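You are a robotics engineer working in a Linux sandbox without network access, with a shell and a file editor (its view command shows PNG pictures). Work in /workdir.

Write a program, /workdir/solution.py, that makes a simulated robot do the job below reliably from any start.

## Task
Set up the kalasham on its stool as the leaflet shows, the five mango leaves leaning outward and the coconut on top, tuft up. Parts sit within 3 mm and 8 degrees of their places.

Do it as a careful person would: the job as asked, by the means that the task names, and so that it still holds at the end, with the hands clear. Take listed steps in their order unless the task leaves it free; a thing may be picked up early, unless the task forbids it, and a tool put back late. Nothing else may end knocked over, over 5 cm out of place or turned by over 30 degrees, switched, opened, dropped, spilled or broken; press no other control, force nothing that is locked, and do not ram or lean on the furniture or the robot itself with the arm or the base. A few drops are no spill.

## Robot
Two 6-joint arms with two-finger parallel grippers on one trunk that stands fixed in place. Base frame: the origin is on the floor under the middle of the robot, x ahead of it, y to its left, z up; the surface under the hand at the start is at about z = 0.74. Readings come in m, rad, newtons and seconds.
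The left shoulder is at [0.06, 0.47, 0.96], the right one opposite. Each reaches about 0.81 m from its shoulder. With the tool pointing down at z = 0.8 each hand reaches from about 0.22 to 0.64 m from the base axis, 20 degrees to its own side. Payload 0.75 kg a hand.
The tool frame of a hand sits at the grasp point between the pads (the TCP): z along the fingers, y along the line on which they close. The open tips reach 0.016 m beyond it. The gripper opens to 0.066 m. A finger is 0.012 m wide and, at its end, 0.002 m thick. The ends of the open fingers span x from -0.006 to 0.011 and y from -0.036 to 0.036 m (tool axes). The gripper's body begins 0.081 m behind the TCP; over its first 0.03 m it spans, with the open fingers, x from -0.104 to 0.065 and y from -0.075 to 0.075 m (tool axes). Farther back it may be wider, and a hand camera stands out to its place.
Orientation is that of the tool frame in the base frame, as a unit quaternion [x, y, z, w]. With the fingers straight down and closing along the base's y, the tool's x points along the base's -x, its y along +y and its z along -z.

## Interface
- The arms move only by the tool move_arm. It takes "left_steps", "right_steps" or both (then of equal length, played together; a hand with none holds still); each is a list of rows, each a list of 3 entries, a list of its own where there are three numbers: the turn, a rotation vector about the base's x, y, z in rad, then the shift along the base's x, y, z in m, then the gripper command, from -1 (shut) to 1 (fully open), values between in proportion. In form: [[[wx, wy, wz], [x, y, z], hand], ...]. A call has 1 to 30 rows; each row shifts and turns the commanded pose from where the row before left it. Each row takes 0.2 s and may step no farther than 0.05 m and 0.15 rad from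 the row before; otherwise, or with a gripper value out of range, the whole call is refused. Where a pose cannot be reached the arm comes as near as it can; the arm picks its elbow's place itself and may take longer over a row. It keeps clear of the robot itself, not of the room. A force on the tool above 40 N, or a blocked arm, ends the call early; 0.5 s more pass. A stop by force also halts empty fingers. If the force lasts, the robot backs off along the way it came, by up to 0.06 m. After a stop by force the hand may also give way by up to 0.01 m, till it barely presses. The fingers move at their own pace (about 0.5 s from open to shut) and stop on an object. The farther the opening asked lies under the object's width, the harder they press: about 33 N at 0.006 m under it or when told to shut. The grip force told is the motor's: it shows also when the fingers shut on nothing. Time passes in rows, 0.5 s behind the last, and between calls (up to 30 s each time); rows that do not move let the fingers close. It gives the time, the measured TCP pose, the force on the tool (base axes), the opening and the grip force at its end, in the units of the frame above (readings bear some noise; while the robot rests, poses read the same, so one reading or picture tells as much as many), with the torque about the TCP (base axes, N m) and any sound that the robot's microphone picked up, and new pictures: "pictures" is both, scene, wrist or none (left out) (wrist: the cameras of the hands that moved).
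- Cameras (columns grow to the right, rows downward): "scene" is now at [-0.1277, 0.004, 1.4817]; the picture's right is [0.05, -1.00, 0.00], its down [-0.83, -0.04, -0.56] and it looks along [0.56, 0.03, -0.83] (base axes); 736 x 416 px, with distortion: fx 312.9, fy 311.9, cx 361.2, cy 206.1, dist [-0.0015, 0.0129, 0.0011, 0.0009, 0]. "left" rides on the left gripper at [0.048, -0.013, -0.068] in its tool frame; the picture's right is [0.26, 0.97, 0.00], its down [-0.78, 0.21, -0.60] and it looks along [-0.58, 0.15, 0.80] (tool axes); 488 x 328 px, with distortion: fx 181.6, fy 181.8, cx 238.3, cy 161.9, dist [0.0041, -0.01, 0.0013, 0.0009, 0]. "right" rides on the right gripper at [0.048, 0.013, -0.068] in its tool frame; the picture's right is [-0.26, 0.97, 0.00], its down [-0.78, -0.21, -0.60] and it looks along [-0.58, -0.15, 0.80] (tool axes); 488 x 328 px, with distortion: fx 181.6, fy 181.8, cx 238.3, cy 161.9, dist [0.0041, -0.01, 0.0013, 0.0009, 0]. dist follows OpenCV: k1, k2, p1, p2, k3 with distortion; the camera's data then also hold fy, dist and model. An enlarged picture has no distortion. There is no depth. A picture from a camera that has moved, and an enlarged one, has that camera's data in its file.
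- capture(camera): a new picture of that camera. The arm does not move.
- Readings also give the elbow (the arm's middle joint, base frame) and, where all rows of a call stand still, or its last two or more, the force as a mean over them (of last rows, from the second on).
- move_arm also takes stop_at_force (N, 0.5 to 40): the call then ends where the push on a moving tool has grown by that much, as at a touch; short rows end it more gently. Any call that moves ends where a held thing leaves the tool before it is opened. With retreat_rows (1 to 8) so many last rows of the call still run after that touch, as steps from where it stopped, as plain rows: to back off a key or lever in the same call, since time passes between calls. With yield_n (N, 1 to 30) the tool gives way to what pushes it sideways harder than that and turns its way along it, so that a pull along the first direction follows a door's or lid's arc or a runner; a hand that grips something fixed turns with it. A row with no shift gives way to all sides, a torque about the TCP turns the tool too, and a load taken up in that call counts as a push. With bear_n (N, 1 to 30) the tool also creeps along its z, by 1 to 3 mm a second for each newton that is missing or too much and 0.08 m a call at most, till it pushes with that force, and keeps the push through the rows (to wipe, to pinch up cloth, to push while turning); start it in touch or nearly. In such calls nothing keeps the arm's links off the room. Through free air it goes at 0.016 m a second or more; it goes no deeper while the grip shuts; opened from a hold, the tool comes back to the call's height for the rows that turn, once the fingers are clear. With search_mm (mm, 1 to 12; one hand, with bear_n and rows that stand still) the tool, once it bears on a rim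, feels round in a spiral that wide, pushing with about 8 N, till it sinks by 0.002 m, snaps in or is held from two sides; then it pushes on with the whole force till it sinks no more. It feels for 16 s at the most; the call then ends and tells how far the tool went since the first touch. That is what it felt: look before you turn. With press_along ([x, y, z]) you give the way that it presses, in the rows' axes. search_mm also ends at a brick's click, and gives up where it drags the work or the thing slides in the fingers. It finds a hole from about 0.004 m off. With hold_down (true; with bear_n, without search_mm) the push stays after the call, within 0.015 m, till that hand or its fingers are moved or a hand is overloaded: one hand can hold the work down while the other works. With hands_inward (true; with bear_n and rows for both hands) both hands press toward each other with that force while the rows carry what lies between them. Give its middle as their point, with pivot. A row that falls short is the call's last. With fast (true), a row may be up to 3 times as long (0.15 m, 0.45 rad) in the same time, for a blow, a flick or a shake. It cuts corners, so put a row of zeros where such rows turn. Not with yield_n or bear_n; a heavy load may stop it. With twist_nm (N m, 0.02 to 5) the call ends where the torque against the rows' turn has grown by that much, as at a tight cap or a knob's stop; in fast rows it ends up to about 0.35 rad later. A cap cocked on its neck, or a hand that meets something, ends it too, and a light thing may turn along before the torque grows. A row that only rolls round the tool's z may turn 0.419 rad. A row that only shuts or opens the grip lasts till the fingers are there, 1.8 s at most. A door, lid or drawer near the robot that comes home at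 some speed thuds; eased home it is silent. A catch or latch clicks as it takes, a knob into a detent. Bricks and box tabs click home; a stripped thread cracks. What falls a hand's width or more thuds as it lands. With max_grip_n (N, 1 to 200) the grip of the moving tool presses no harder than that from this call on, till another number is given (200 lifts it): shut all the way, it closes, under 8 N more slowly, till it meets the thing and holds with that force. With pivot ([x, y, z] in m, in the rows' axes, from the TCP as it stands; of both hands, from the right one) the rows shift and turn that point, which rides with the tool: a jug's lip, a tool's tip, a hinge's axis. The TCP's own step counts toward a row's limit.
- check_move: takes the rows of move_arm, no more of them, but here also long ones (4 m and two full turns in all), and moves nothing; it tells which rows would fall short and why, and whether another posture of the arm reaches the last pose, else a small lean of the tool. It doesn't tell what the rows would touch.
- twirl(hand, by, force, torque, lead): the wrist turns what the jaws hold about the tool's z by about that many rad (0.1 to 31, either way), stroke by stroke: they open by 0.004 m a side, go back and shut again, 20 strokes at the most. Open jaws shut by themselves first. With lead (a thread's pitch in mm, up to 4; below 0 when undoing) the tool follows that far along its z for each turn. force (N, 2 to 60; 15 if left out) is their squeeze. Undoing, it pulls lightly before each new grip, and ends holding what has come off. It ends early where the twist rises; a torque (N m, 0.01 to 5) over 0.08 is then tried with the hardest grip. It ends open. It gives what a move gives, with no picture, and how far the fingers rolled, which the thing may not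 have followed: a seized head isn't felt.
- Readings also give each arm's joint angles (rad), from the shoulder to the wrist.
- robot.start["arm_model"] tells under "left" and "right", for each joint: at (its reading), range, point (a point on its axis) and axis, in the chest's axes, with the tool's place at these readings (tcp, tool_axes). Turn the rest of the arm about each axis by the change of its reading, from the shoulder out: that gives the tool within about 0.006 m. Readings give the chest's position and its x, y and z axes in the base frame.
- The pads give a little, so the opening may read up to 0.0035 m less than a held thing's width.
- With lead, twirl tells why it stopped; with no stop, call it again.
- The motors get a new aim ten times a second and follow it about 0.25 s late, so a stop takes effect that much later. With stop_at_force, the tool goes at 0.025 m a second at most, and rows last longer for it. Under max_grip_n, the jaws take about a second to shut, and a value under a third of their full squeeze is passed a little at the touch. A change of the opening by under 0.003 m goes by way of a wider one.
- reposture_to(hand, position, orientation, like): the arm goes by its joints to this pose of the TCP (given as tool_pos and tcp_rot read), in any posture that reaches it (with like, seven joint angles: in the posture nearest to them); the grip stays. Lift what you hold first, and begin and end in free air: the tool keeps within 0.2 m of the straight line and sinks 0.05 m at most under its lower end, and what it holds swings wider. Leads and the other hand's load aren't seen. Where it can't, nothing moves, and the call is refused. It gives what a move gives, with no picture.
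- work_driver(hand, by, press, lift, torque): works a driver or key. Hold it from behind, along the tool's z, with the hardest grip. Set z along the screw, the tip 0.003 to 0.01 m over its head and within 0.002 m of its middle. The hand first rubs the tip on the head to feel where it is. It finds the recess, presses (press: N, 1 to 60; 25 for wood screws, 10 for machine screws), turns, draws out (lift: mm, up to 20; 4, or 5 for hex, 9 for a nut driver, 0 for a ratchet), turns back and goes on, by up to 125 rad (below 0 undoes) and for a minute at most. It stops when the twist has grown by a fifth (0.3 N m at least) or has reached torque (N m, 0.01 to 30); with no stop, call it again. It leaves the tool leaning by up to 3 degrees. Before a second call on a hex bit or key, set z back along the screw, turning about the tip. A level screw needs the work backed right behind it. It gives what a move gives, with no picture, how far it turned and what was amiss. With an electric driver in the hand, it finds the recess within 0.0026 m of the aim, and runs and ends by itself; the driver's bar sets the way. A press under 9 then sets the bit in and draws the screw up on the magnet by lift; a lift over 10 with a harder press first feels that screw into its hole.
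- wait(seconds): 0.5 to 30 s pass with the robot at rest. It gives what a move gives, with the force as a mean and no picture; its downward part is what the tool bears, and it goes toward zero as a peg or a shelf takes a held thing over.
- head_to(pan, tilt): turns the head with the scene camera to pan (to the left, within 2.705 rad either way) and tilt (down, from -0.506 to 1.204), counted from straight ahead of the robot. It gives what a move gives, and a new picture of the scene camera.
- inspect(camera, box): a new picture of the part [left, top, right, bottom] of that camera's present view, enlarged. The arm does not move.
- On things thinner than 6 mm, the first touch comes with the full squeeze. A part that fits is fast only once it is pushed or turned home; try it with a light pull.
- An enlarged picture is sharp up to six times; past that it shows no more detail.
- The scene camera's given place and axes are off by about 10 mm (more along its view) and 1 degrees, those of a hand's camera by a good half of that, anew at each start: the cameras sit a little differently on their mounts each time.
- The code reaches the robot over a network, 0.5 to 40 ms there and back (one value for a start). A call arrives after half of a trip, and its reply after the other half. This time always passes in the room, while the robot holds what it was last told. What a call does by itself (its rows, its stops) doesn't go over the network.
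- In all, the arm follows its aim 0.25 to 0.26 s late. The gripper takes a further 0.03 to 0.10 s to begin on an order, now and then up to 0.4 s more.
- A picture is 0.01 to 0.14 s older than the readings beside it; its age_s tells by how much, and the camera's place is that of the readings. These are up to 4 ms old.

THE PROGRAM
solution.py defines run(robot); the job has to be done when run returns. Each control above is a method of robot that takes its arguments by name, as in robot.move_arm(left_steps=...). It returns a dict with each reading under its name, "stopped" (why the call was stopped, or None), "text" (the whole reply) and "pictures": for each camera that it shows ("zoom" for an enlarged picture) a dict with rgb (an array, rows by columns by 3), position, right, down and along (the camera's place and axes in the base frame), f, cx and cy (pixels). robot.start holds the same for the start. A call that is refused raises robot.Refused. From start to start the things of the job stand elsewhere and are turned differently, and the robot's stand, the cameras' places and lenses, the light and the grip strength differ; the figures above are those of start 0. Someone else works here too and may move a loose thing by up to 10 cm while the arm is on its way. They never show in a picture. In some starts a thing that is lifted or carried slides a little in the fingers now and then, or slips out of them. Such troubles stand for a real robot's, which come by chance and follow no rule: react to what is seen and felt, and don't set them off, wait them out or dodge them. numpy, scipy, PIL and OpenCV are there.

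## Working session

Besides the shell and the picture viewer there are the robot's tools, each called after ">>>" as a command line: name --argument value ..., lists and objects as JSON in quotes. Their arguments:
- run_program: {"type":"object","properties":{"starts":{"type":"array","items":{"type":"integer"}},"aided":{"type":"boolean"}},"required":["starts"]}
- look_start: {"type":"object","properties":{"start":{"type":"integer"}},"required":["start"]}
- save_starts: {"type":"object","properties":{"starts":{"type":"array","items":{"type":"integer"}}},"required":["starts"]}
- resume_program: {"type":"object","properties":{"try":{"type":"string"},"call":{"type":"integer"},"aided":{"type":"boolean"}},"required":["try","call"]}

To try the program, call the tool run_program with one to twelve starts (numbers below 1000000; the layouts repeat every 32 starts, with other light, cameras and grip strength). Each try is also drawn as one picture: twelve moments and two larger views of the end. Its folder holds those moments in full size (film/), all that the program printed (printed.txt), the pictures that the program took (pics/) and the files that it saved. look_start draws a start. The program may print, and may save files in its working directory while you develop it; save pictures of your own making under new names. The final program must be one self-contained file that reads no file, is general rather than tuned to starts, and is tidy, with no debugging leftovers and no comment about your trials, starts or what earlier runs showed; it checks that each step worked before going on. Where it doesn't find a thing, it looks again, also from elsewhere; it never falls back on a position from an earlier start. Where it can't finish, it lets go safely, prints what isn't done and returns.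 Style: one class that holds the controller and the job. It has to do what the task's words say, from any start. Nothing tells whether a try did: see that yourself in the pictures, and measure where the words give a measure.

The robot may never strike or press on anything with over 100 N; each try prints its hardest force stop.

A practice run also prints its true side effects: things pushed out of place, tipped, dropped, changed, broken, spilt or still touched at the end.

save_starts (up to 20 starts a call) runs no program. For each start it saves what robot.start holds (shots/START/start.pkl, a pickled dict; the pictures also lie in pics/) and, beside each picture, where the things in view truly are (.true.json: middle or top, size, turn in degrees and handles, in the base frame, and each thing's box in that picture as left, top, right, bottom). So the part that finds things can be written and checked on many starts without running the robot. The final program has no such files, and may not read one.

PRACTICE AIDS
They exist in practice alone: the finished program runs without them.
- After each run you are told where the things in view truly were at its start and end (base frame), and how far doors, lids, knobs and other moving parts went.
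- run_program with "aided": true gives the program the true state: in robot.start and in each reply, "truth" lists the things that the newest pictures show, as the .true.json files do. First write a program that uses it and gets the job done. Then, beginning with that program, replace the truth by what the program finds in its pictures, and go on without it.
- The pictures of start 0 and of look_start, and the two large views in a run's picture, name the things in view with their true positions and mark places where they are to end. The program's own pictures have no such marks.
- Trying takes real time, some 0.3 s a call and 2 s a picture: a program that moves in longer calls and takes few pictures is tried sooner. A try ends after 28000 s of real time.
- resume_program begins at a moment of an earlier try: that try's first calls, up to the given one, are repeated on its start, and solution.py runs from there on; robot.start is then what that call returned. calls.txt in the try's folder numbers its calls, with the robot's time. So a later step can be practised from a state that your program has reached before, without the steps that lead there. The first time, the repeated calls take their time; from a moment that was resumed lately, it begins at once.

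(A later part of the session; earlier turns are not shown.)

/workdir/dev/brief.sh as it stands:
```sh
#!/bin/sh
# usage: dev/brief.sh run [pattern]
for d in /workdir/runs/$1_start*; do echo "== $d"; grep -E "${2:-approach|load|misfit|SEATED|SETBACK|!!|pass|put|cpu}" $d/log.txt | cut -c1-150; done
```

```bash
cd /workdir; cat > dev/log.sh <<'E'
#!/bin/sh
# usage: dev/log.sh run from to [exclude]
awk -v a=$2 -v b=$3 '{n=($1=="!!")?$3:$1} n+0>=a && n+0<=b' /workdir/runs/$1/log.txt | grep -vE "${4:-^$}" | cut -c1-${W:-150} | sed 's/  */ /g'
E
chmod +x dev/log.sh; dev/log.sh 016_start32 178 201 | head -24; for s in 37 41 44; do echo == $s;  grep -E "SETBACK|SEATED|!!" runs/016_start$s/log.txt | cut -c1-120| sed 's/  */ /g'; done
```

```text
 178 359s grip right miss [ 0. -0.7 0.1] -> [ 1.1 0.3 -0.5] w 18.6 F 0.1 lean 14
 181 361s fit collar 0.67 0.70/276 0.72/306 moved 0.7mm 0.3° err[1 1 0] tilt 0/0
 181 361s fit pot 0.53 0.76/34 0.70/43 moved 0.1mm 0.0° err[1 0 0] tilt 0/0
 181 361s misfit collar [0.4 0.5 0.4] 0.5°
 181 361s SEATED collar
 186 377s see leaf right ['leaf1 0.79 err[-2 -1 -2] tilt 1/2', 'leaf2 0.84 err[-3 -1 0] tilt 66/66']
 186 377s approach right leaf1 w2 tip [17. 5. 49.] cost 0.5
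 189 389s fit leaf1 0.78 0.91/40 0.83/89 moved 0.8mm 0.9° err[-2 -1 -1] tilt 2/2
 193 397s settle x3 [0.7 0.1 0.1]
 195 401s grip right miss [ 0.6 -0.1 -0.3] -> [-0.5 1.9 0.5] w 2.7 F 27.1 lean 60
!! call 196 stopped in row 8 (right hand): the force on the tool passed its limit at 40 N (the readings are from after the stop); the commanded pose i
 196 403s SETBACK Setback: the right arm stopped: stopped in row 8 (right hand): the force on the tool passed its limit at 40 N (the readings are fro
!! call 197 stopped in row 6 (right hand): the force on the tool passed its limit at 40 N (the readings are from after the stop); the commanded pose i
 197 404s SETBACK Setback: the right arm stopped: stopped in row 6 (right hand): the force on the tool passed its limit at 40 N (the readings are fro
!! call 198 stopped in row 5 (right hand): the force on the tool passed its limit at 40 N (the readings are from after the stop); the commanded pose i
 198 406s SETBACK Setback: the right arm stopped: stopped in row 5 (right hand): the force on the tool passed its limit at 40 N (the readings are fro
!! call 199 stopped in row 5 (right hand): the force on the tool passed its limit at 40 N (the readings are from after the stop); the commanded pose i
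 199 407s SETBACK Setback: the right arm stopped: stopped in row 5 (right hand): the force on the tool passed its limit at 40 N (the readings are fro
!! call 200 stopped in row 5 (right hand): the force on the tool passed its limit at 40 N (the readings are from after the stop); the commanded pose i
 200 409s SETBACK Setback: the right arm stopped: stopped in row 5 (right hand): the force on the tool passed its limit at 40 N (the readings are fro
!! call 201 stopped in row 5 (right hand): the force on the tool passed its limit at 40 N (the readings are from after the stop); the commanded pose i
 201 410s SETBACK Setback: the right arm stopped: stopped in row 5 (right hand): the force on the tool passed its limit at 40 N (the readings are fro
 201 410s put down right
 201 410s put down right
== 37
 87 188s SEATED ring
 113 240s SETBACK Setback: the pot and the ring cannot be made out together.
!! call 115 stopped in row 14 (left hand): the held thing left the tool; the commanded pose is now the measured one ['he
 115 250s SETBACK Setback: the left arm stopped: stopped in row 14 (left hand): the held thing left the tool; the comma
 165 325s SEATED pot
 195 386s SEATED marigold
 217 438s SETBACK Setback: the collar and the pot cannot be made out together.
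 235 489s SETBACK Setback: the collar and the pot cannot be made out together.
 246 518s SETBACK Setback: there is no place to put the collar down.
 254 531s SETBACK Setback: there is no place to put the collar down.
== 41
 91 192s SEATED ring
 139 273s SEATED pot
 170 330s NOT SEATED marigold
 170 330s SETBACK Setback: the marigold does not sit well.
 177 354s SETBACK Setback: there is no way to grasp the marigold.
 182 368s SETBACK Setback: there is no way to grasp the marigold.
 187 380s SETBACK Setback: there is no way to grasp the marigold.
 193 396s SETBACK Setback: there is no way to grasp the marigold.
 198 409s SETBACK Setback: there is no way to grasp the marigold.
== 44
 107 212s SEATED ring
 141 270s SEATED pot
 173 334s SEATED marigold
 204 393s SEATED collar
 222 442s SETBACK Setback: the leaf is not in the hand as it should be.
 244 491s SETBACK Setback: the leaf is not in the hand as it should be.
 267 542s SETBACK Setback: the leaf is not in the hand as it should be.
 290 595s SETBACK Setback: the leaf is not in the hand as it should be.
 314 649s SETBACK Setback: the leaf is not in the hand as it should be.
 337 700s SETBACK Setback: the leaf is not in the hand as it should be.
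```

```bash
cd /workdir; dev/log.sh 016_start37 195 246 settle | head -34; echo; dev/log.sh 016_start44 209 222; dev/brief.sh 01[456] "approach.*marigold|misfit marigold" | grep -v == | awk '{$1="";$2="";printf "%s%s", $0, ($3=="misfit"?"\n":"")}' | sed 's/approach//g; s/marigold//g' | cut -c1-150 | head -20
```

```text
 195 386s fit marigold 0.60 0.73/87 0.74/82 moved 0.7mm 1.0° err[ 0 0 -1] tilt 1/1
 195 386s fit pot 0.71 0.84/175 0.92/157 moved 0.3mm 0.3° err[1 0 1] tilt 0/0
 195 386s misfit marigold [ 0.7 0.3 -0.4] 1.0°
 195 386s SEATED marigold
 200 400s see collar right ['collar 0.75 err[-3 1 3] tilt 1/0']
 200 400s approach right collar w9 tip [-37. -25. 25.] cost 0.2
 203 405s fit collar 0.72 0.88/288 0.72/367 moved 2.2mm 0.7° err[-1 1 3] tilt 1/0
 207 413s grip right miss [-0.9 0.2 -0.4] -> [-1. 0.5 -0.7] w 14.1 F 32.8 lean 15
 210 416s load collar 0.72 0.78/200 0.73/332 tries 1 shift [-1.4 -0. -0.2] turn [-1. -8. -1.] w 14.1 err[-1 1 2] tilt 8/8
 210 416s place right collar
 217 438s fit collar 0.14 0.55/12 0.18/292 moved 3.0mm 3.4° err[ 7 0 18] tilt 2/20
 217 438s fit pot 0.48 0.75/20 0.56/148 moved 0.4mm 0.4° err[1 0 1] tilt 1/0
 217 438s SETBACK Setback: the collar and the pot cannot be made out together.
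 223 457s load collar 0.66 0.71/279 0.68/314 tries 3 shift [-3.7 0.3 0.7] turn [ 1. -26. 1.] w 14.1 err[-2 0 0] tilt 64/64
 223 457s review
 224 457s fit stool 0.72 0.72/139 moved 0.1mm 0.0° err[0 1 0] tilt 0/0
 227 464s fit pot 0.74 0.83/175 0.77/171 moved 0.5mm 0.7° err[1 0 0] tilt 0/0
 227 464s misfit pot [ 0.4 -1.3 -0.2] 0.3°
 227 464s fit marigold 0.70 0.73/89 0.82/74 moved 0.2mm 1.0° err[ 0 1 -1] tilt 1/1
 227 464s misfit marigold [ 0.5 0.5 -0.3] 0.8°
 228 470s reviewed ['ring', 'pot', 'marigold']
 228 470s place right collar
 235 489s fit collar 0.12 0.03/37 0.22/226 moved 2.0mm 3.0° err[ 7 0 19] tilt 2/22
 235 489s fit pot 0.51 0.98/3 0.59/189 moved 0.7mm 0.2° err[1 0 1] tilt 0/0
 235 489s SETBACK Setback: the collar and the pot cannot be made out together.
 241 505s load collar 0.69 0.76/195 0.70/265 tries 3 shift [-5. -0.1 0.8] turn [ -1. -37. -1.] w 14.0 err[-2 0 1] tilt 102/101
 241 505s review
 242 505s fit stool 0.69 0.70/139 moved 0.0mm 0.0° err[0 1 0] tilt 0/0
 245 513s fit pot 0.80 0.82/175 0.93/156 moved 0.8mm 0.0° err[0 0 0] tilt 0/0
 245 513s misfit pot [ 0.2 -0.7 -0.1] 0.2°
 245 513s fit marigold 0.65 0.72/88 0.76/77 moved 2.4mm 2.8° err[ 0 0 -1] tilt 3/4
 245 513s misfit marigold [ 0.1 -2.6 -0.4] 2.5°
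 246 518s reviewed ['ring', 'pot']
 246 518s put down right

 209 409s see leaf right ['leaf2 0.74 err[-4 3 4] tilt 66/66', 'leaf3 0.81 err[-7 3 3] tilt 74/75']
 209 409s approach right leaf2 w2 tip [ 8. 6. 37.] cost 0.1
 212 422s fit leaf2 0.49 0.87/59 0.62/21 moved 5.8mm 1.2° err[-5 1 -2] tilt 67/66
 214 427s settle x1 [ 0.3 0.1 -0.3]
 216 431s grip right miss [ 0.7 -0.4 -0.1] -> [ 0.9 -0.6 -0.2] w 1.9 F 33.2 lean 50
 219 433s load leaf2 0.26 0.99/11 0.78/3 tries 9 shift [-0.1 -0.1 -0. ] turn [-0. 0. 1.] w 1.9 err[-4 0 -2] tilt 66/67
 221 440s grip right miss [-1.7 -0.6 -1.4] -> [ 0.2 -0.2 -1.7] w 17.6 F 0.1 lean 51
 222 442s SETBACK Setback: the leaf is not in the hand as it should be.
 222 442s review
   left  w16 tip [11. 41. -5.] cost 0.2   left  w16 tip [ 0. 42. -5.] cost 0.2   left  w16 tip [-42. -10. -5.] cost 0.1   left  w16 tip [-38. -20. -5.
   left  w16 tip [42. 10. -3.] cost 0.2  misfit  [-0. -0.5 -0.7] 0.8mm 1.7°
   left  w16 tip [-21. -36. -5.] cost 0.2  misfit  [-0.6 0.2 -0.5] 0.8mm 1.2°
   left  w16 tip [30. 30. -5.] cost 0.1  misfit  [-0.7 -1.3 -0.9] 1.8mm 2.2°
   left  w16 tip [21. 36. -5.] cost 0.2  misfit  [-0.7 0.1 -0.9] 1.2mm 1.3°
   left  w16 tip [ 0. 42. -5.] cost 0.2  misfit  [-0.5 -0.5 0.2] 1.3°
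   left  w16 tip [42. 10. -3.] cost 0.2   left  w16 tip [-1. 43. -3.] cost 0.2  misfit  [ 0.7 -0.8 0.2] 1.8°
  misfit  [ 0.9 -0.4 0.6] 0.6°
  misfit  [ 1.3 -0.5 0.6] 1.0°
  misfit  [ 1.1 -0.2 0.5] 1.2°
  misfit  [ 0.6 -0.1 0.1] 1.2°
  misfit  [ 0.9 -0.3 0.1] 1.0°
   left  w16 tip [-21. -36. -5.] cost 0.2  misfit  [ 0.7 0.3 -0.4] 1.0°
  misfit  [ 0.5 0.5 -0.3] 0.8°
  misfit  [ 0.1 -2.6 -0.4] 2.5°
   left  w16 tip [30. 30. -5.] cost 0.1  misfit  [-0.8 -0.2 0.1] 1.3°
  misfit  [-0.5 0. 0.1] 1.1°
  misfit  [-0.1 0.6 0.1] 1.1°
  misfit  [-0.1 0.4 -0.4] 1.7°
  misfit  [-0.3 0.2 -0.5] 2.0°
```

```bash
cd /workdir; for s in 34 39; do echo == $s;  grep -E "SETBACK|SEATED|!!|pass|put down|reviewed" runs/016_start$s/log.txt | cut -c1-130| sed 's/  */ /g; s/SETBACK Setback//' | sed "s/'//g"; done
```

```text
== 34
 133 243s SEATED ring
 180 324s SEATED pot
 212 386s SEATED marigold
 243 444s SEATED collar
 258 482s pass right
 274 516s : the leaf was not passed on as it should be.
 283 539s reviewed [ring, pot, marigold, collar]
 302 576s SEATED leaf5
 317 611s pass right
 332 645s pass left
 361 704s SEATED leaf4
 377 744s pass right
 426 836s SEATED leaf3
 442 871s pass right
 538 1031s : the leaf does not go into its place.
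 548 1059s reviewed [ring, pot, marigold, collar, leaf5, leaf4, leaf3]
!! call 573 None [heard: thud]
 575 1109s NOT SEATED leaf2
 575 1109s : the leaf does not sit well.
 582 1140s reviewed [ring, pot, marigold, collar, leaf5, leaf4, leaf3]
 585 1144s : there is no way to grasp the leaf.
 591 1170s reviewed [ring, pot, marigold, collar, leaf5, leaf4, leaf3]
 597 1184s : there is no way to grasp the leaf.
 603 1203s reviewed [ring, pot, marigold, collar, leaf5, leaf4, leaf3]
 606 1209s : there is no way to grasp the leaf.
== 39
 83 186s SEATED ring
 129 267s SEATED pot
 162 329s SEATED marigold
 196 394s SEATED collar
 230 467s SEATED leaf3
 246 504s pass right
 261 539s pass left
 276 575s pass right
 310 642s SEATED leaf1
 347 721s SEATED leaf2
 381 797s SEATED leaf4
 401 844s : the leaf is not in the hand as it should be.
 407 866s reviewed [ring, pot, marigold, collar, leaf3, leaf1, leaf2, leaf4]
 420 898s pass right
 436 934s pass left
 467 999s SEATED leaf5
 474 1028s reviewed [ring, pot, marigold, collar, leaf1, leaf2, leaf4, leaf5]
 493 1066s : the leaf and the collar cannot be made out together.
 504 1100s reviewed [ring, pot, marigold, collar, leaf1, leaf2, leaf4, leaf5]
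 526 1139s SEATED leaf3
 533 1169s reviewed [ring, pot, marigold, collar, leaf2, leaf4, leaf5, leaf3]
 548 1196s : the leaf and the collar cannot be made out together.
 559 1234s reviewed [ring, pot, marigold, collar]
 577 1264s SEATED leaf1
 595 1306s : the leaf is not in the hand as it should be.
 602 1330s reviewed [ring, pot, marigold]
 605 1334s : the collar is not where it was.
 611 1350s reviewed [ring, pot, marigold]
 624 1378s : the fingers shut to 0 mm instead of 14.
```

```bash
cd /workdir && wc -l src/* && cat src/r_skills* src/t_job* src/z_run*
```

```text
   116 src/a_math.py
    70 src/b_arm.py
   350 src/c_solids.py
   241 src/d_vision.py
   111 src/e_dots.py
   256 src/f_find.py
   107 src/g_grasps.py
   178 src/m_core.py
   110 src/n_route.py
    56 src/o_calib.py
   174 src/p_look.py
   116 src/q_plan.py
   195 src/r_skills.py
   117 src/t_job.py
     6 src/z_run.py
  2203 total
    # ------------------------------------------------------------ taking, passing and setting down

    def approach(self, hand, name, grasp):
        """Brings the open fingers before a part, where that hand's camera sees it well, and measures it again."""
        T, middle = self.where(name), self.middle(name)
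        before_it = back(T @ grasp['at'], STANDOFF)
        tools = [turned(back(before_it, far), turn, middle)
                 for far, turn in zip(self.random.uniform(0, 0.03, 60), self.random.normal(0, 20 * DEG, (60, 3)))]
        q, straight = postures(self.arm[hand], np.array(tools)), self.reach(hand, before_it)
        things = self.obstacles(hand)
        q = q[(slack(q) > 0.05) & (travel(q, straight) < 0.17) & (self.clearance(hand, q, things, WIDEST) > 6 * MM)]
        self.opening[hand] = WIDEST if len(q) else grasp['opening']
        others = [thing for thing in things if length((thing[1] - T).ravel()) > 1e-9]
        focus = carry(T @ grasp['at'], FINGERTIP)
        self.go(hand, self.best_view(hand, q[:16], [(self.shape(name), T)], focus, others, straight) if len(q) else straight, 3)
        own, head = self.views((hand, 'scene'), self.extent(name), name)
        worth, = self.measure({name: doubt(3 * MM, 4 * DEG)}, [dict(own, doubt=doubt(0, 0)), dict(head, doubt=VIEW_DOUBT[1])])
        if worth < SURE:
            raise Setback(f'the {kind_of(name)} is not where it was')

    def pinch(self, hand, tool, grasp):
        """Goes in to a tool frame and shuts the fingers."""
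        self.opening[hand] = grasp['opening']
        self.go(hand, self.reach(hand, back(tool, 45 * MM)), still=2)
        self.settle(hand, back(tool, 22 * MM), tool, limit=1.1 * MM)
        self.glide(hand, back(tool, 11 * MM), tool, still=2)
        self.grip(hand, 0)
        if abs(self.width(hand) - grasp['width']) > 6 * MM or self.width(hand) < (grasp['width'] - 2 * MM) / 2:
            width = self.width(hand)
            self.let_go(hand, grasp['opening'])
            raise Setback(f'the fingers shut to {width / MM:.0f} mm instead of {grasp["width"] / MM:.0f}')

    def let_go(self, hand, opening):
        """Opens the fingers and draws them back."""
        if self.held[hand] is not None:
            name = self.held[hand][0]
            if self.held[OTHER[hand]] is None or self.held[OTHER[hand]][0] != name:
                self.at[name] = self.where(name)
        self.held[hand] = None
        self.grip(hand, opening)
        tool = linkage(self.arm[hand], self.wanted[hand])[0]
        way = np.array([back(tool, far * MM) for far in (10, 20, 32, 45)])
        self.glide(hand, *way[slack(postures(self.arm[hand], way)) > -0.05], pace=0.25)

    def take(self, name):
        """Picks a loose part up. Gives the hand that holds it."""
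        _, hand, grasp = self.best_grasp(name, self.at[name])
        for _ in range(3):
            if hand is None:
                raise Setback(f'there is no way to grasp the {kind_of(name)}')
            self.rest(OTHER[hand])
            self.approach(hand, name, grasp)
            seen = self.at[name]
            sunk = lowered(self.shape(name), seen, -UP, self.ground())[2, 3] - seen[2, 3]
            sunk = sunk if -3 * MM < sunk < 6 * MM else 0
            self.at[name] = raised(seen, sunk)
            looker, (_, hand, grasp) = hand, self.best_grasp(name, self.at[name], loyalty=3)
            if hand == looker and travel(postures(self.arm[hand], back(seen @ grasp['at'], STANDOFF)), self.wanted[hand]) < 0.25:
                break
        else:
            raise Setback(f'no grasp of the {kind_of(name)} stays possible')
        self.pinch(hand, seen @ grasp['at'], grasp)
        if name in self.done:
            self.done.remove(name)
        del self.at[name]
        self.held[hand] = (name, inverse(grasp['holds']))
        tool = self.tool(hand)
        self.glide(hand, raised(tool, 20 * MM), raised(tool, LIFT), pace=0.25, still=3)
        self.learn(hand, 0.7)
        if not self.check_load(hand):
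            self.glide(hand, raised(tool, 20 * MM), raised(tool, 3 * MM), pace=0.25)
            self.let_go(hand, grasp['opening'])
            raise Setback(f'the {kind_of(name)} is not in the hand as it should be')
        return hand

    def check_load(self, hand):
        """Measures how a part lies in the fingers. Gives whether it was seen there."""
        name, G = self.held[hand]
        tool, shape = self.tool(hand), self.shape(name)
        tips = carry(tool, FINGERTIP)
        views = self.views((hand, 'scene'), self.extent(name, 30 * MM), name)
        views = [dict(views[0], doubt=doubt(0.3 * MM, 0)), dict(views[1], doubt=VIEW_DOUBT[1])]
        best = dict(worth=0)
        for swung in (0, 18, -18, 36, -36, 60, -60, 90, -90):
            T = turned(tool @ G, tool[:3, 1] * swung * DEG, tips)
            spread = swinging(tool, carry(T, shape['middle']), 2 * MM, 7 * DEG)
            (result,), moved = fit([(shape, T, spread)], views)
            best = max(best, rated(kind_of(name), shape, result, moved), key=lambda item: item['worth'])
            if best['worth'] > 0.55:
                break
        if best['worth'] > SURE:
            self.note(name, best['T'])
        return best['worth'] > SURE

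    def pass_over(self, giver):
        """Passes a leaf to the other hand. Gives whether a way to do so was found."""
        name, taker = self.held[giver][0], OTHER[giver]
        plan = self.meeting(giver)
        if plan is None:
            return False
        q, grasp = plan
        self.rest(taker)
        self.go(giver, q, still=3)
        self.approach(taker, name, grasp)
        self.pinch(taker, self.where(name) @ grasp['at'], grasp)
        self.held[taker] = (name, inverse(grasp['holds']))
        self.let_go(giver, self.width(giver) + 12 * MM)
        self.rest(giver)
        if not self.check_load(taker):
            raise Setback('the leaf was not passed on as it should be')
        return True

    def put_down(self, hand):
        """Sets a hand's load down on the felt."""
        name, G = self.held[hand]
        goal = self.spare_place(hand)
        if goal is None:
            raise Setback(f'there is no place to put the {kind_of(name)} down')
        tool = goal @ inverse(G)
        self.go(hand, self.reach(hand, raised(tool, 40 * MM)), still=3)
        self.settle(hand, raised(tool, 12 * MM), tool, limit=2 * MM)
        self.glide(hand, raised(tool, -MM), still=2)
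        self.let_go(hand, self.width(hand) + 10 * MM)

    def measure_on(self, name, cameras, shift, turn):
        """Measures a part together with what it is to sit on. Gives whether both were made out."""
        support = SEATS[kind_of(name)].support
        views = self.views(cameras, np.vstack([self.extent(name, 8 * MM), self.extent(support, 5 * MM)]), name, support)
        spreads = {name: doubt(shift, turn), support: doubt(1.5 * MM, 0.3 * DEG if support in ('stool', 'ring') else DEG)}
        return min(self.measure(spreads, views)) > SURE

    def misfit(self, name):
        """How far a part is beside its seat, how far above it, and by what angle it is off."""
        T, seat = self.where(name), self.seat_for(name)
        return length((T - seat)[:2, 3]), (T - seat)[2, 3], gap(T, seat)[1]

    def line_up(self, hand, seat, cameras, extra):
        """Brings a held part over its seat and measures it there. Gives the posture that lowers it in, and its miss.

        The shoulder alone does the lowering, as the other joints would stick and slip on the way."""
        name, G = self.held[hand]
        way, foot = SEATS[kind_of(name)], UP * self.shape(name)['skin'][:, 2].min()
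        point, tool = carry(G, foot), raised(seat, way.entry) @ inverse(G)
        q = self.reach(hand, tool)
        lift = np.eye(6)[1] / levers(self.arm[hand], q, point)[1]
        hover = raised(linkage(self.arm[hand], q + (way.hover - way.entry) * lift)[0], extra)
        self.settle(hand, hover, raised(hover, -10 * MM), point, 0.7 * MM + extra / 8)
        if not self.measure_on(name, cameras, 1.5 * MM + extra / 14, (2 + extra / (7 * MM)) * DEG):
            raise Setback(f'the {kind_of(name)} and the {way.support} cannot be made out together')
        seat = self.seat_for(name)
        height = (carry(self.where(name), foot) - carry(seat, foot))[2]
        entering = linkage(self.arm[hand], self.posture(hand) - (height - way.entry) * lift)[0] @ self.held[hand][1]
        aside = length((carry(entering, foot) - carry(seat, foot))[:2])
        down = self.wanted[hand] - (height - way.drop + (0 if way.drop else 1.5 * MM)) * lift
        return down, max(aside / (0.8 * MM), gap(entering, seat)[1] / way.lean)

    def place(self, hand, seat):
        """Lines a held part up over its seat, by what two cameras see, lowers it and lets it go."""
        (name, G), watcher = self.held[hand], OTHER[hand]
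        shape, way = self.shape(name), SEATS[kind_of(name)]
        high, low = (raised(seat, height) @ inverse(G) for height in (way.hover + 30 * MM, way.drop))
        self.go(hand, self.reach(hand, high), still=2)
        arm = [limb for tool in (high, low) for limb in self.limbs(hand, self.reach(hand, tool))]
        arm += self.limbs(hand, self.reach(hand, back(low, 45 * MM)))[1:]
        parts = [(shape, raised(seat, way.hover)), (self.shape(way.support), self.at[way.support])]
        focus = carry(raised(seat, way.hover - 4 * MM), UP * shape['skin'][:, 2].min())
        cameras = ('scene', watcher if self.watch(watcher, parts, focus, self.solids(way.support) + arm) else hand)
        self.line_up(hand, seat, cameras, 14 * MM)
        for attempt in range(10):
            down, miss = self.line_up(hand, self.seat_for(name), cameras, 0)
            if miss > 1 + 0.15 * attempt:
                continue
            hover = self.wanted[hand]
            self.move(hand, [down], 0.1, still=2)
            if way.drop or self.has_gone_in(name, cameras):
                self.let_go(hand, self.width(hand) + 10 * MM)
                return cameras
            self.move(hand, [hover + 0.2 * (hover - down)], 0.15, still=1)
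        raise Setback(f'the {kind_of(name)} does not go into its place')

    def has_gone_in(self, name, cameras):
        """Whether a part that is still held is seen to be down in its seat."""
        if not self.measure_on(name, cameras, 2 * MM, 3 * DEG):
            return False
        aside, above, _ = self.misfit(name)
        return aside < (2.5 if name in LEAVES else 1.6) * MM and above < SEATS[kind_of(name)].stuck

    def sits_well(self, name):
        aside, above, turn = self.misfit(name)
        return aside < 2.5 * MM and abs(above) < 2.2 * MM and turn < dict(leaf=7, collar=6).get(kind_of(name), 4) * DEG

    def seated(self, name, cameras):
        """Measures a part that has been let go on its support. Gives whether it sits well."""
        self.at[name] = self.seat_for(name)
        return self.measure_on(name, cameras, 3 * MM, 5 * DEG) and self.sits_well(name)
    # ------------------------------------------------------------ the job

    def on_stool(self, name):
        return length((self.middle(name) - self.at['stool'][:3, 3])[:2]) < 0.1 and self.middle(name)[2] > self.at['stool'][2, 3]

    def easiest(self, names):
        return min(names, key=lambda name: self.best_grasp(name, self.at[name])[0]) if len(names) > 1 else names[0]

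    def fetch(self, name):
        """Gets the part, or one like it, into a hand."""
        alike = [other for other in PARTS if kind_of(other) == kind_of(name) and other not in self.done]
        if not any(other in self.at for other in alike):
            self.search(name)
        known = [other for other in alike if other in self.at]
        known = [other for other in known if self.on_stool(other)] or self.locate(self.easiest(known))
        if not known:
            raise Setback(f'the {kind_of(name)} is not where it was')
        self.take(self.easiest(known))

    def advance(self, name):
        """Takes the job one step toward having a part in its place."""
        hand = next((hand for hand in HANDS if self.held[hand]), None)
        above = [other for other in self.done if stage(other) > stage(name) and other != 'marigold']
        if hand is None:
            return self.take(above[-1]) if above else self.fetch(name)
        held, G = self.held[hand]
        if stage(held) != stage(name):
            return self.put_down(hand)
        cost, = self.placing(hand, held, inverse(G)[None], np.array([self.width(hand)]))
        if cost.min() < np.inf:
            cameras = self.place(hand, self.next_seats(held)[cost.argmin()])
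            self.done.append(held)
            if not self.seated(held, cameras):
                raise Setback(f'the {kind_of(held)} does not sit well')
        elif held not in LEAVES or not self.pass_over(hand):
            self.put_down(hand)

    def review(self):
        """Measures the stool and all that stands on it; what doesn't sit well counts as not done."""
        free = [hand for hand in HANDS if not self.held[hand]]
        for hand in free:
            self.rest(hand)
        self.follow_stool()
        names = sorted(self.done, key=stage)
        if not names:
            return
        hand = max(free, key=lambda hand: SIDE[hand] * self.at['stool'][1, 3] + self.random.uniform(0, 0.1))
        top = [name for name in names if stage(name) >= stage(names[-1]) - 1]
        seen = self.watch(hand, [(self.shape(name), self.at[name]) for name in top], self.at[names[-1]][:3, 3],
                          self.solids(*top) + self.limbs(OTHER[hand]) + self.loads())
        points = np.vstack([self.extent(name) for name in names])
        views = [self.look(camera, points) for camera in ['scene'] + [hand] * seen]
        for name in names:
            veiled = self.veiled(views, name)
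            if sum(len(outline(view, self.shape(name), self.at[name])[0]) for view in veiled) < 45:
                continue
            if self.measure({name: doubt(2 * MM, 3 * DEG)}, veiled, 5)[0] < SURE:
                self.done.remove(name)
                del self.at[name]
            elif SEATS[kind_of(name)].support not in self.at or not self.sits_well(name):
                self.done.remove(name)
        self.rest(hand)

    def recover(self):
        """After a setback: finds out what the hands still hold and what still stands."""
        for hand in HANDS:
            if self.width(hand) < EMPTY:
                self.held[hand] = None
        if all(self.held.values()):
            giver = min(HANDS, key=self.width)
            self.let_go(giver, self.width(giver) + 12 * MM)
        for hand in HANDS:
            if self.held[hand]:
                self.rest(OTHER[hand])
                self.rest(hand)
                self.play(hand, [], still=3)
                self.check_load(hand)
        self.review()

    def work(self):
        """Goes on till all sits well, or till it has been set back too often."""
        setbacks, shaken, reviewed = 0, False, set()
        for _ in range(150):
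            try:
                todo = [name for name in PARTS if name not in self.done]
                if not self.ready:
                    self.prepare()
                elif shaken:
                    self.recover()
                    shaken, reviewed = False, set(self.done)
                elif todo in ([], ['coconut']) and reviewed != set(self.done):
                    self.review()
                    reviewed = set(self.done)
                elif todo:
                    self.advance(todo[0])
                else:
                    break
            except Setback as setback:
                self.report(f'Setback: {setback}.')
                setbacks, shaken = setbacks + 1, self.ready
                if setbacks > self.patience:
                    break

    def finish(self):
        """Puts down what the hands still hold, takes them clear and tells how far the job has got."""
        for hand in HANDS:
            for _ in range(3):
                with suppress(Setback):
                    if self.held[hand]:
                        self.put_down(hand)
                    self.rest(hand)
                    break
        missing = [name for name in PARTS if name not in self.done]
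        self.report('Not in place: ' + ', '.join(missing) + '.' if missing else 'The kalasham is set up.')

    def report(self, text):
        print(text)


def run(robot):
    job = Kalasham(robot)
    job.work()
    job.finish()
```

```bash
cd /workdir && cat src/g_grasps* src/m_core*
```

```text
# ---------------------------------------------------------------- grasps and seats

LEAVES = tuple(f'leaf{number}' for number in range(1, 6))
PARTS = ('ring', 'pot', 'marigold', 'collar') + LEAVES + ('coconut',)
FURNITURE = ('table', 'board', 'wall', 'trunk')
# For each part: what it sits on and how high; the heights over its seat at which it is lined up, has to be
# centred and is let go; how far over its seat it may stick and still slide in; how far it may lean as it goes in.
Seat = namedtuple('Seat', 'support height hover entry drop stuck lean')
SEATS = {kind: Seat(support, *np.array(sizes) * MM, lean * DEG) for kind, support, *sizes, lean in (
    ('ring', 'stool', 4.2, 11, 5, 0, 4.2, 2.0), ('pot', 'ring', 3.2, 13, 1, 0, 2.5, 1.0),
    ('marigold', 'pot', 72.8, 42, 35, 35, 0, 3.0), ('collar', 'pot', 83.4, 20, 2, 0, 2.5, 2.0),
    ('leaf', 'collar', 18.0, 20, 11, 0, 2.2, 2.5), ('coconut', 'collar', 13.0, 14, 1, 0, 2.5, 1.5))}
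SOCKETS = frame(spin(2, np.arange(5) * 72 * DEG)) @ frame(p=(44.5 * MM, 0, 0))
FINGERTIP = np.array([3, 0, 16]) * MM
STANDOFF, LIFT = 60 * MM, 60 * MM
DETOUR = 4.0


def kind_of(name):
    return name.rstrip('0123456789')


def stage(name):
    """The step of the leaflet that a part belongs to."""
    return list(SEATS).index(kind_of(name))


def back(T, distance):
    """Tool frames drawn back along their fingers."""
    return T @ frame(p=-distance * UP)


def raised(T, height):
    return shifted(T, height * UP)


def symmetries(kind):
    """The turns that leave a part looking the same."""
    count = dict(leaf=1, collar=5).get(kind, 24)
    turns = spin(2, np.arange(count) * 2 * np.pi / count)
    return frame(np.vstack([turns, turns @ spin(0, np.pi)]) if kind in ('ring', 'marigold') else turns)


def pinches(kind, shape):
    """Ways to pinch a part (mm, degrees): point, closing line, approach, turns about the closing line,
    depths of the fingertips, width and cost."""
    leans = (0, 15, -15, 30, -30, 42, -42)
    if kind == 'ring':
        return [((32.5 - abs(lean) / 40, lean * (0.115 + abs(lean) / 420), 5), EX, -UP, (lean,), (7, 4), 5 + abs(lean) / 10,
                 (lean / 45) ** 2) for lean in leans]
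    if kind == 'pot':
        flare = spin(1, 34 * DEG)
        return ([((0, 0, 84 - turn / 7), EY, EX, (turn,), (4,), 61, 1 + abs(turn) / 30) for turn in (-8, 0, 8, 15, 21)]
                + [((29.6, 0, 94.6), flare[:, 0], -flare[:, 2], leans[:5], (5, 3), 3, 0)])
    if kind == 'marigold':
        return [((43.8, 0, 0), spin(1, a * DEG)[:, 0], -spin(1, a * DEG)[:, 2], leans, (5, 3), 16, a / 100)
                for a in (0, 10, 20)]
    if kind == 'collar':
        between = heading(36 * DEG)
        return [((44.5, 0, 28), EX, -UP, leans, (6, 3.5), 9, 0), ((44.5, 0, 28), EY, -UP, leans + (55,), (6, 3.5), 14.4, 0.3),
                ((21.4, 0, 6), EX, UP, leans[:5], (6, 3.5), 3, 1), (45 * between + 17.5 * UP, UP, -between, leans[:3], (6,), 3, 1)]
    if kind == 'coconut':
        return [((0, 0, 119), EY, -UP, range(0, 121, 15), (10, 6), 28, 0)]
    found = [((0, 0, 19), EX, EY, (0, 30, -30, 180, 150, 210), (6, 3.5), 3, 1.5),
             ((0, 0, 19), EY, EX, range(-15, 76, 15), (6, 3.5), 8, 1.5)]
    for i in (28, 56, 84, 112):
        point, along = shape['spine'][i] / MM, shape['along'][i]
        found.append((point, np.cross(along, EY), EY, range(-45, 226, 15), (6, 0, -5), 2, i / 200))
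        if 40 < i < 90:
            found.append((point, EY, np.cross(EY, along), range(-45, 46, 15), (6, 3), 2 * shape['half'][i] / MM, 1.0))
    return found


def make_grasps(kind, shape):
    """Arrays of grasps: "at" (the tool in the part's frame), "opening", "width" and "cost"."""
    rows = []
    for point, closing, approach, turns, depths, width, cost in pinches(kind, shape):
        for turn, depth, roll in zip(*combinations(turns, depths, (1, -1))):
            R = axes(rot(closing * turn * DEG) @ approach, roll * closing)
            opening = min((width + dict(collar=12, pot=12).get(kind, 16)) * MM, WIDEST)
            rows.append((frame(R, np.array(point) * MM + depth * MM * R[:, 2] - R @ FINGERTIP), opening, width * MM,
                         cost + (depths[0] - depth) / 14))
    return dict(zip(('at', 'opening', 'width', 'cost'), map(np.array, zip(*rows))))


def subset(grasps, which):
    return {key: column[which] for key, column in grasps.items()}


def all_round(kind, grasps):
    """The grasps with all their like ones; "holds" is the tool's frame once the fingers have shut.

    A leaf is light enough to roll into fingers that meet it askew."""
    if kind != 'leaf':
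        turns = symmetries(kind)
        turn, number = combinations(range(len(turns)), range(len(grasps['at'])))
        at = turns[turn] @ grasps['at'][number]
        return dict(subset(grasps, number), at=at, holds=at, number=number)
    skew, number = combinations((0, 14, -14, 28, -28), range(len(grasps['at'])))
    grasps = subset(grasps, number)
    at, tips = grasps['at'], carry(grasps['at'], FINGERTIP)
    R = Rotation.from_rotvec(unit(np.cross(at[:, :3, 1], EY)) * (skew * DEG)[:, None]).as_matrix()
    return subset(dict(grasps, at=frame(R @ at[:, :3, :3], tips - R @ at[:, :3, :3] @ FINGERTIP), holds=at, number=number,
                       opening=grasps['opening'] + np.abs(skew) * 0.35 * MM, cost=grasps['cost'] + (skew / 28) ** 2),
                  (skew == 0) | (np.abs(at[:, 1, 1]) < 0.5))


# ---------------------------------------------------------------- the controller and the job

class Setback(Exception):
    """A step didn't work out; the job looks again and goes on from what it sees."""


class Kalasham:
    """Builds the kalasham: it looks, plans, moves, and checks each step in its pictures."""

    patience = 30

    def __init__(self, robot):
        self.robot, self.reply = robot, robot.start
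        self.random = np.random.default_rng(1)
        self.lens = {name: robot.start['pictures'][name] for name in ('scene',) + HANDS}
        self.mount = {hand: inverse(self.read_frame(hand)) @ camera_frame(self.lens[hand]) for hand in HANDS}
        self.nominal = {hand: make_arm(hand, self.mount[hand]) for hand in HANDS}
        self.arm = dict(self.nominal)
        self.head = camera_frame(self.lens['scene'])
        self.opening = {hand: WIDEST for hand in HANDS}
        self.held = {hand: None for hand in HANDS}
        self.wanted, self.drag, self.aim = {}, {}, {}
        for hand in HANDS:
            self.start_over(hand)
        self.shapes = make_shapes()
        self.grasps = {kind: make_grasps(kind, self.shapes[kind]) for kind in SEATS}
        self.at = dict(trunk=np.eye(4))
        self.white = {}
        self.done = []
        self.ready = False

    # ------------------------------------------------------------ readings and motion

    def read_frame(self, hand):
        return frame(Rotation.from_quat(self.reply[hand + '_tcp_rot']).as_matrix(), self.reply[hand + '_tool_pos'])

    def posture(self, hand, read=None):
        """The motor angles, from the tool's frame as it is read, which is finer than the joint readings."""
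        joints = np.delete(self.reply[hand + '_joint angles'], 2) * np.where([1, 0, 0, 1, 0, 1], -SIDE[hand], 1)
        if abs(joints[4]) < 0.1:
            return joints
        read = self.read_frame(hand) if read is None else read
        return joints + wrap(postures(self.nominal[hand], read, np.sign(joints[4])) - joints)

    def tool(self, hand):
        """Where the tool really is."""
        return linkage(self.arm[hand], self.posture(hand))[0]

    def width(self, hand):
        return self.reply[hand + '_grip_width']

    def reach(self, hand, T):
        """The posture for a tool frame."""
        q = postures(self.arm[hand], T)
        if np.min(slack(q)) < -0.05:
            raise Setback(f'the {hand} hand cannot reach there')
        return q

    def asked(self, hand, q):
        """The frame to ask for, so that the soft joints come to a posture."""
        arm = self.nominal[hand]
        return linkage(arm, q + FRICTION * self.drag[hand] + SAG * levers(arm, q, -0.1 * UP))[0]

    def start_over(self, hand):
        """Takes the arm's present posture for the one that it was sent to."""
        self.wanted[hand], self.drag[hand] = self.posture(hand), np.zeros(6)
        self.learn(hand, 0)

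    def learn(self, hand, share):
        """Allows for a share of the last miss in the moves that follow."""
        self.aim[hand] = self.asked(hand, self.wanted[hand] + share * (self.posture(hand) - self.wanted[hand]))

    def play(self, hand, way, still=0):
        """Sends postures as rows, one each, and then rows that stand still."""
        grip = float(np.clip(2 * self.opening[hand] / WIDEST - 1, -1, 1))
        rows = []
        for q in way:
            self.drag[hand] = np.clip(self.drag[hand] + (q - self.wanted[hand]) / 0.004, -1, 1)
            last, T = self.aim[hand], self.asked(hand, q)
            self.wanted[hand], self.aim[hand] = q, T
            turn, shift = rotvec(T[:3, :3] @ last[:3, :3].T), (T - last)[:3, 3]
            count = int(max(length(turn) / 0.148, length(shift) / 0.049)) + 1
            rows += [[(turn / count).tolist(), (shift / count).tolist(), grip]] * count
        rows += [[[0, 0, 0], [0, 0, 0], grip]] * still
        for first in range(0, len(rows), 30):
            try:
                self.reply = self.robot.move_arm(**{hand + '_steps': rows[first:first + 30]})
            except self.robot.Refused as refusal:
                self.start_over(hand)
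                raise Setback(f'a move of the {hand} arm was refused') from refusal
            if self.reply['stopped'] or 'out of reach' in self.reply['text']:
                self.start_over(hand)
                if self.width(hand) < EMPTY:
                    self.held[hand] = None
                raise Setback(f'the {hand} arm stopped: {self.reply["stopped"] or "out of reach"}')

    def paced(self, hand, corners, pace=1.0):
        """Postures a row apart along a way from the last one through the corners, eased at both ends."""
        corners = np.vstack([self.wanted[hand], corners])
        fine = np.vstack([np.linspace(a, b, 24, endpoint=False) for a, b in zip(corners, corners[1:])] + [corners[-1]])
        T = linkage(self.nominal[hand], fine)[0]
        turn = length(rotvec(T[1:, :3, :3] @ np.swapaxes(T[:-1, :3, :3], 1, 2)))
        cost = np.max([length(np.diff(T[:, :3, 3], axis=0)) / 0.04, turn / 0.13,
                       np.abs(np.diff(fine, axis=0)).max(1) / 0.16], 0) / pace
        done = np.r_[0, np.cumsum(cost + 1e-9)]
        count = int(np.ceil(done[-1] + 0.7))
        shares = np.minimum(0.5 + 0.5 * np.minimum(np.arange(count), np.arange(count)[::-1]), 1)
        shares = shares if shares.sum() >= done[-1] else np.r_[shares[:1], 1, shares[1:]]
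        at = np.cumsum(shares) / shares.sum() * done[-1]
        return np.column_stack([np.interp(at, done, column) for column in fine.T])

    def move(self, hand, corners, pace=1.0, still=0):
        self.play(hand, self.paced(hand, corners, pace), still)

    def glide(self, hand, *frames, pace=0.15, still=1):
        """Moves the tool slowly and straight through frames near by."""
        self.move(hand, self.reach(hand, np.array(frames)), pace, still)

    def miss(self, hand, goal, point):
        """How far a point that rides with the tool is from where a tool frame would have it."""
        return carry(self.tool(hand), point) - carry(goal, point)

    def settle(self, hand, goal, onward, point=FINGERTIP, limit=0.8 * MM):
        """Brings the tool exactly to a frame, each joint running up the way that it will go on."""
        q, line = self.reach(hand, goal), unit((onward - goal)[:3, 3])
        run_up = np.where(self.reach(hand, onward) > q, -RUN_UP, RUN_UP)
        sideways = self.across(hand, q, q + run_up, point, line)
        run_up = run_up * np.clip(6 * MM / sideways, 0.6, 1)
        for attempt in range(6):
            way = list(self.paced(hand, q + run_up, 0.4))
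            self.play(hand, way + [q + run_up * share for share in (1, 0.65, 0.3, 0)], still=2)
            off = self.miss(hand, goal, point)
            if length(off - 0.6 * line * (off @ line)) < limit * (1 + attempt / 8):
                break
            self.learn(hand, 1 if attempt == 0 else 0.6)

    def across(self, hand, a, b, point, line):
        return length(np.cross(np.diff(carry(linkage(self.arm[hand], [a, b])[0], point), axis=0)[0], line))

    def grip(self, hand, opening):
        self.opening[hand] = min(opening, WIDEST)
        self.play(hand, [], still=5)

    # ------------------------------------------------------------ looking

    def eye(self, camera):
        """A view without a picture: what the camera would show now."""
        blind = [part for hand in HANDS for part in self.limbs(hand)[:1 if hand == camera else None]]
        view = dict(lens_view(self.lens[camera], self.head), camera=camera, blind=blind,
                    doubt=VIEW_DOUBT[camera != 'scene'])
        if camera != 'scene':
            view.update(q=self.posture(camera), T=self.tool(camera) @ self.arm[camera]['mount'])
        return view

    def look(self, camera, points=None, box=None):
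        """An enlarged picture that holds the points, as a view from where the camera really is."""
        eye = self.eye(camera)
        size = np.array(eye['rgb'].shape[1::-1])
        if points is not None:
            uv = np.clip(project(eye, points), 0, size)
            half = np.clip(((uv.max(0) - uv.min(0)) / 2 / size).max(), 1 / 12, 0.5) * size
            middle = np.clip((uv.max(0) + uv.min(0)) / 2, half, size - half)
            box = np.r_[middle - half, middle + half]
        box = [int(round(x)) for x in ((0, 0, *size) if box is None else box)]
        picture = self.robot.inspect(camera=camera, box=box)['pictures']['zoom']
        return dict(eye, **lens_view(picture, eye['T']), white=self.white.get(camera))

    def overview(self):
        """The whole work area through the head's camera, put together from enlarged pictures."""
        size = np.array(self.lens['scene']['rgb'].shape[1::-1])
        uv = np.clip(project(self.eye('scene'), WORK_AREA), 0, size)
        tile = size // 4
        counts = np.ceil((uv.max(0) - uv.min(0)) / (tile - 4)).astype(int)
        low = np.minimum(uv.min(0), size - tile)
        high = np.maximum(uv.max(0) - tile, low)
        corners = np.column_stack(combinations(*[np.linspace(*span) for span in zip(low, high, counts)])).astype(int)
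        return dict(mosaic([self.look('scene', box=np.r_[corner, corner + tile]) for corner in corners]), doubt=doubt(0, 0))
```

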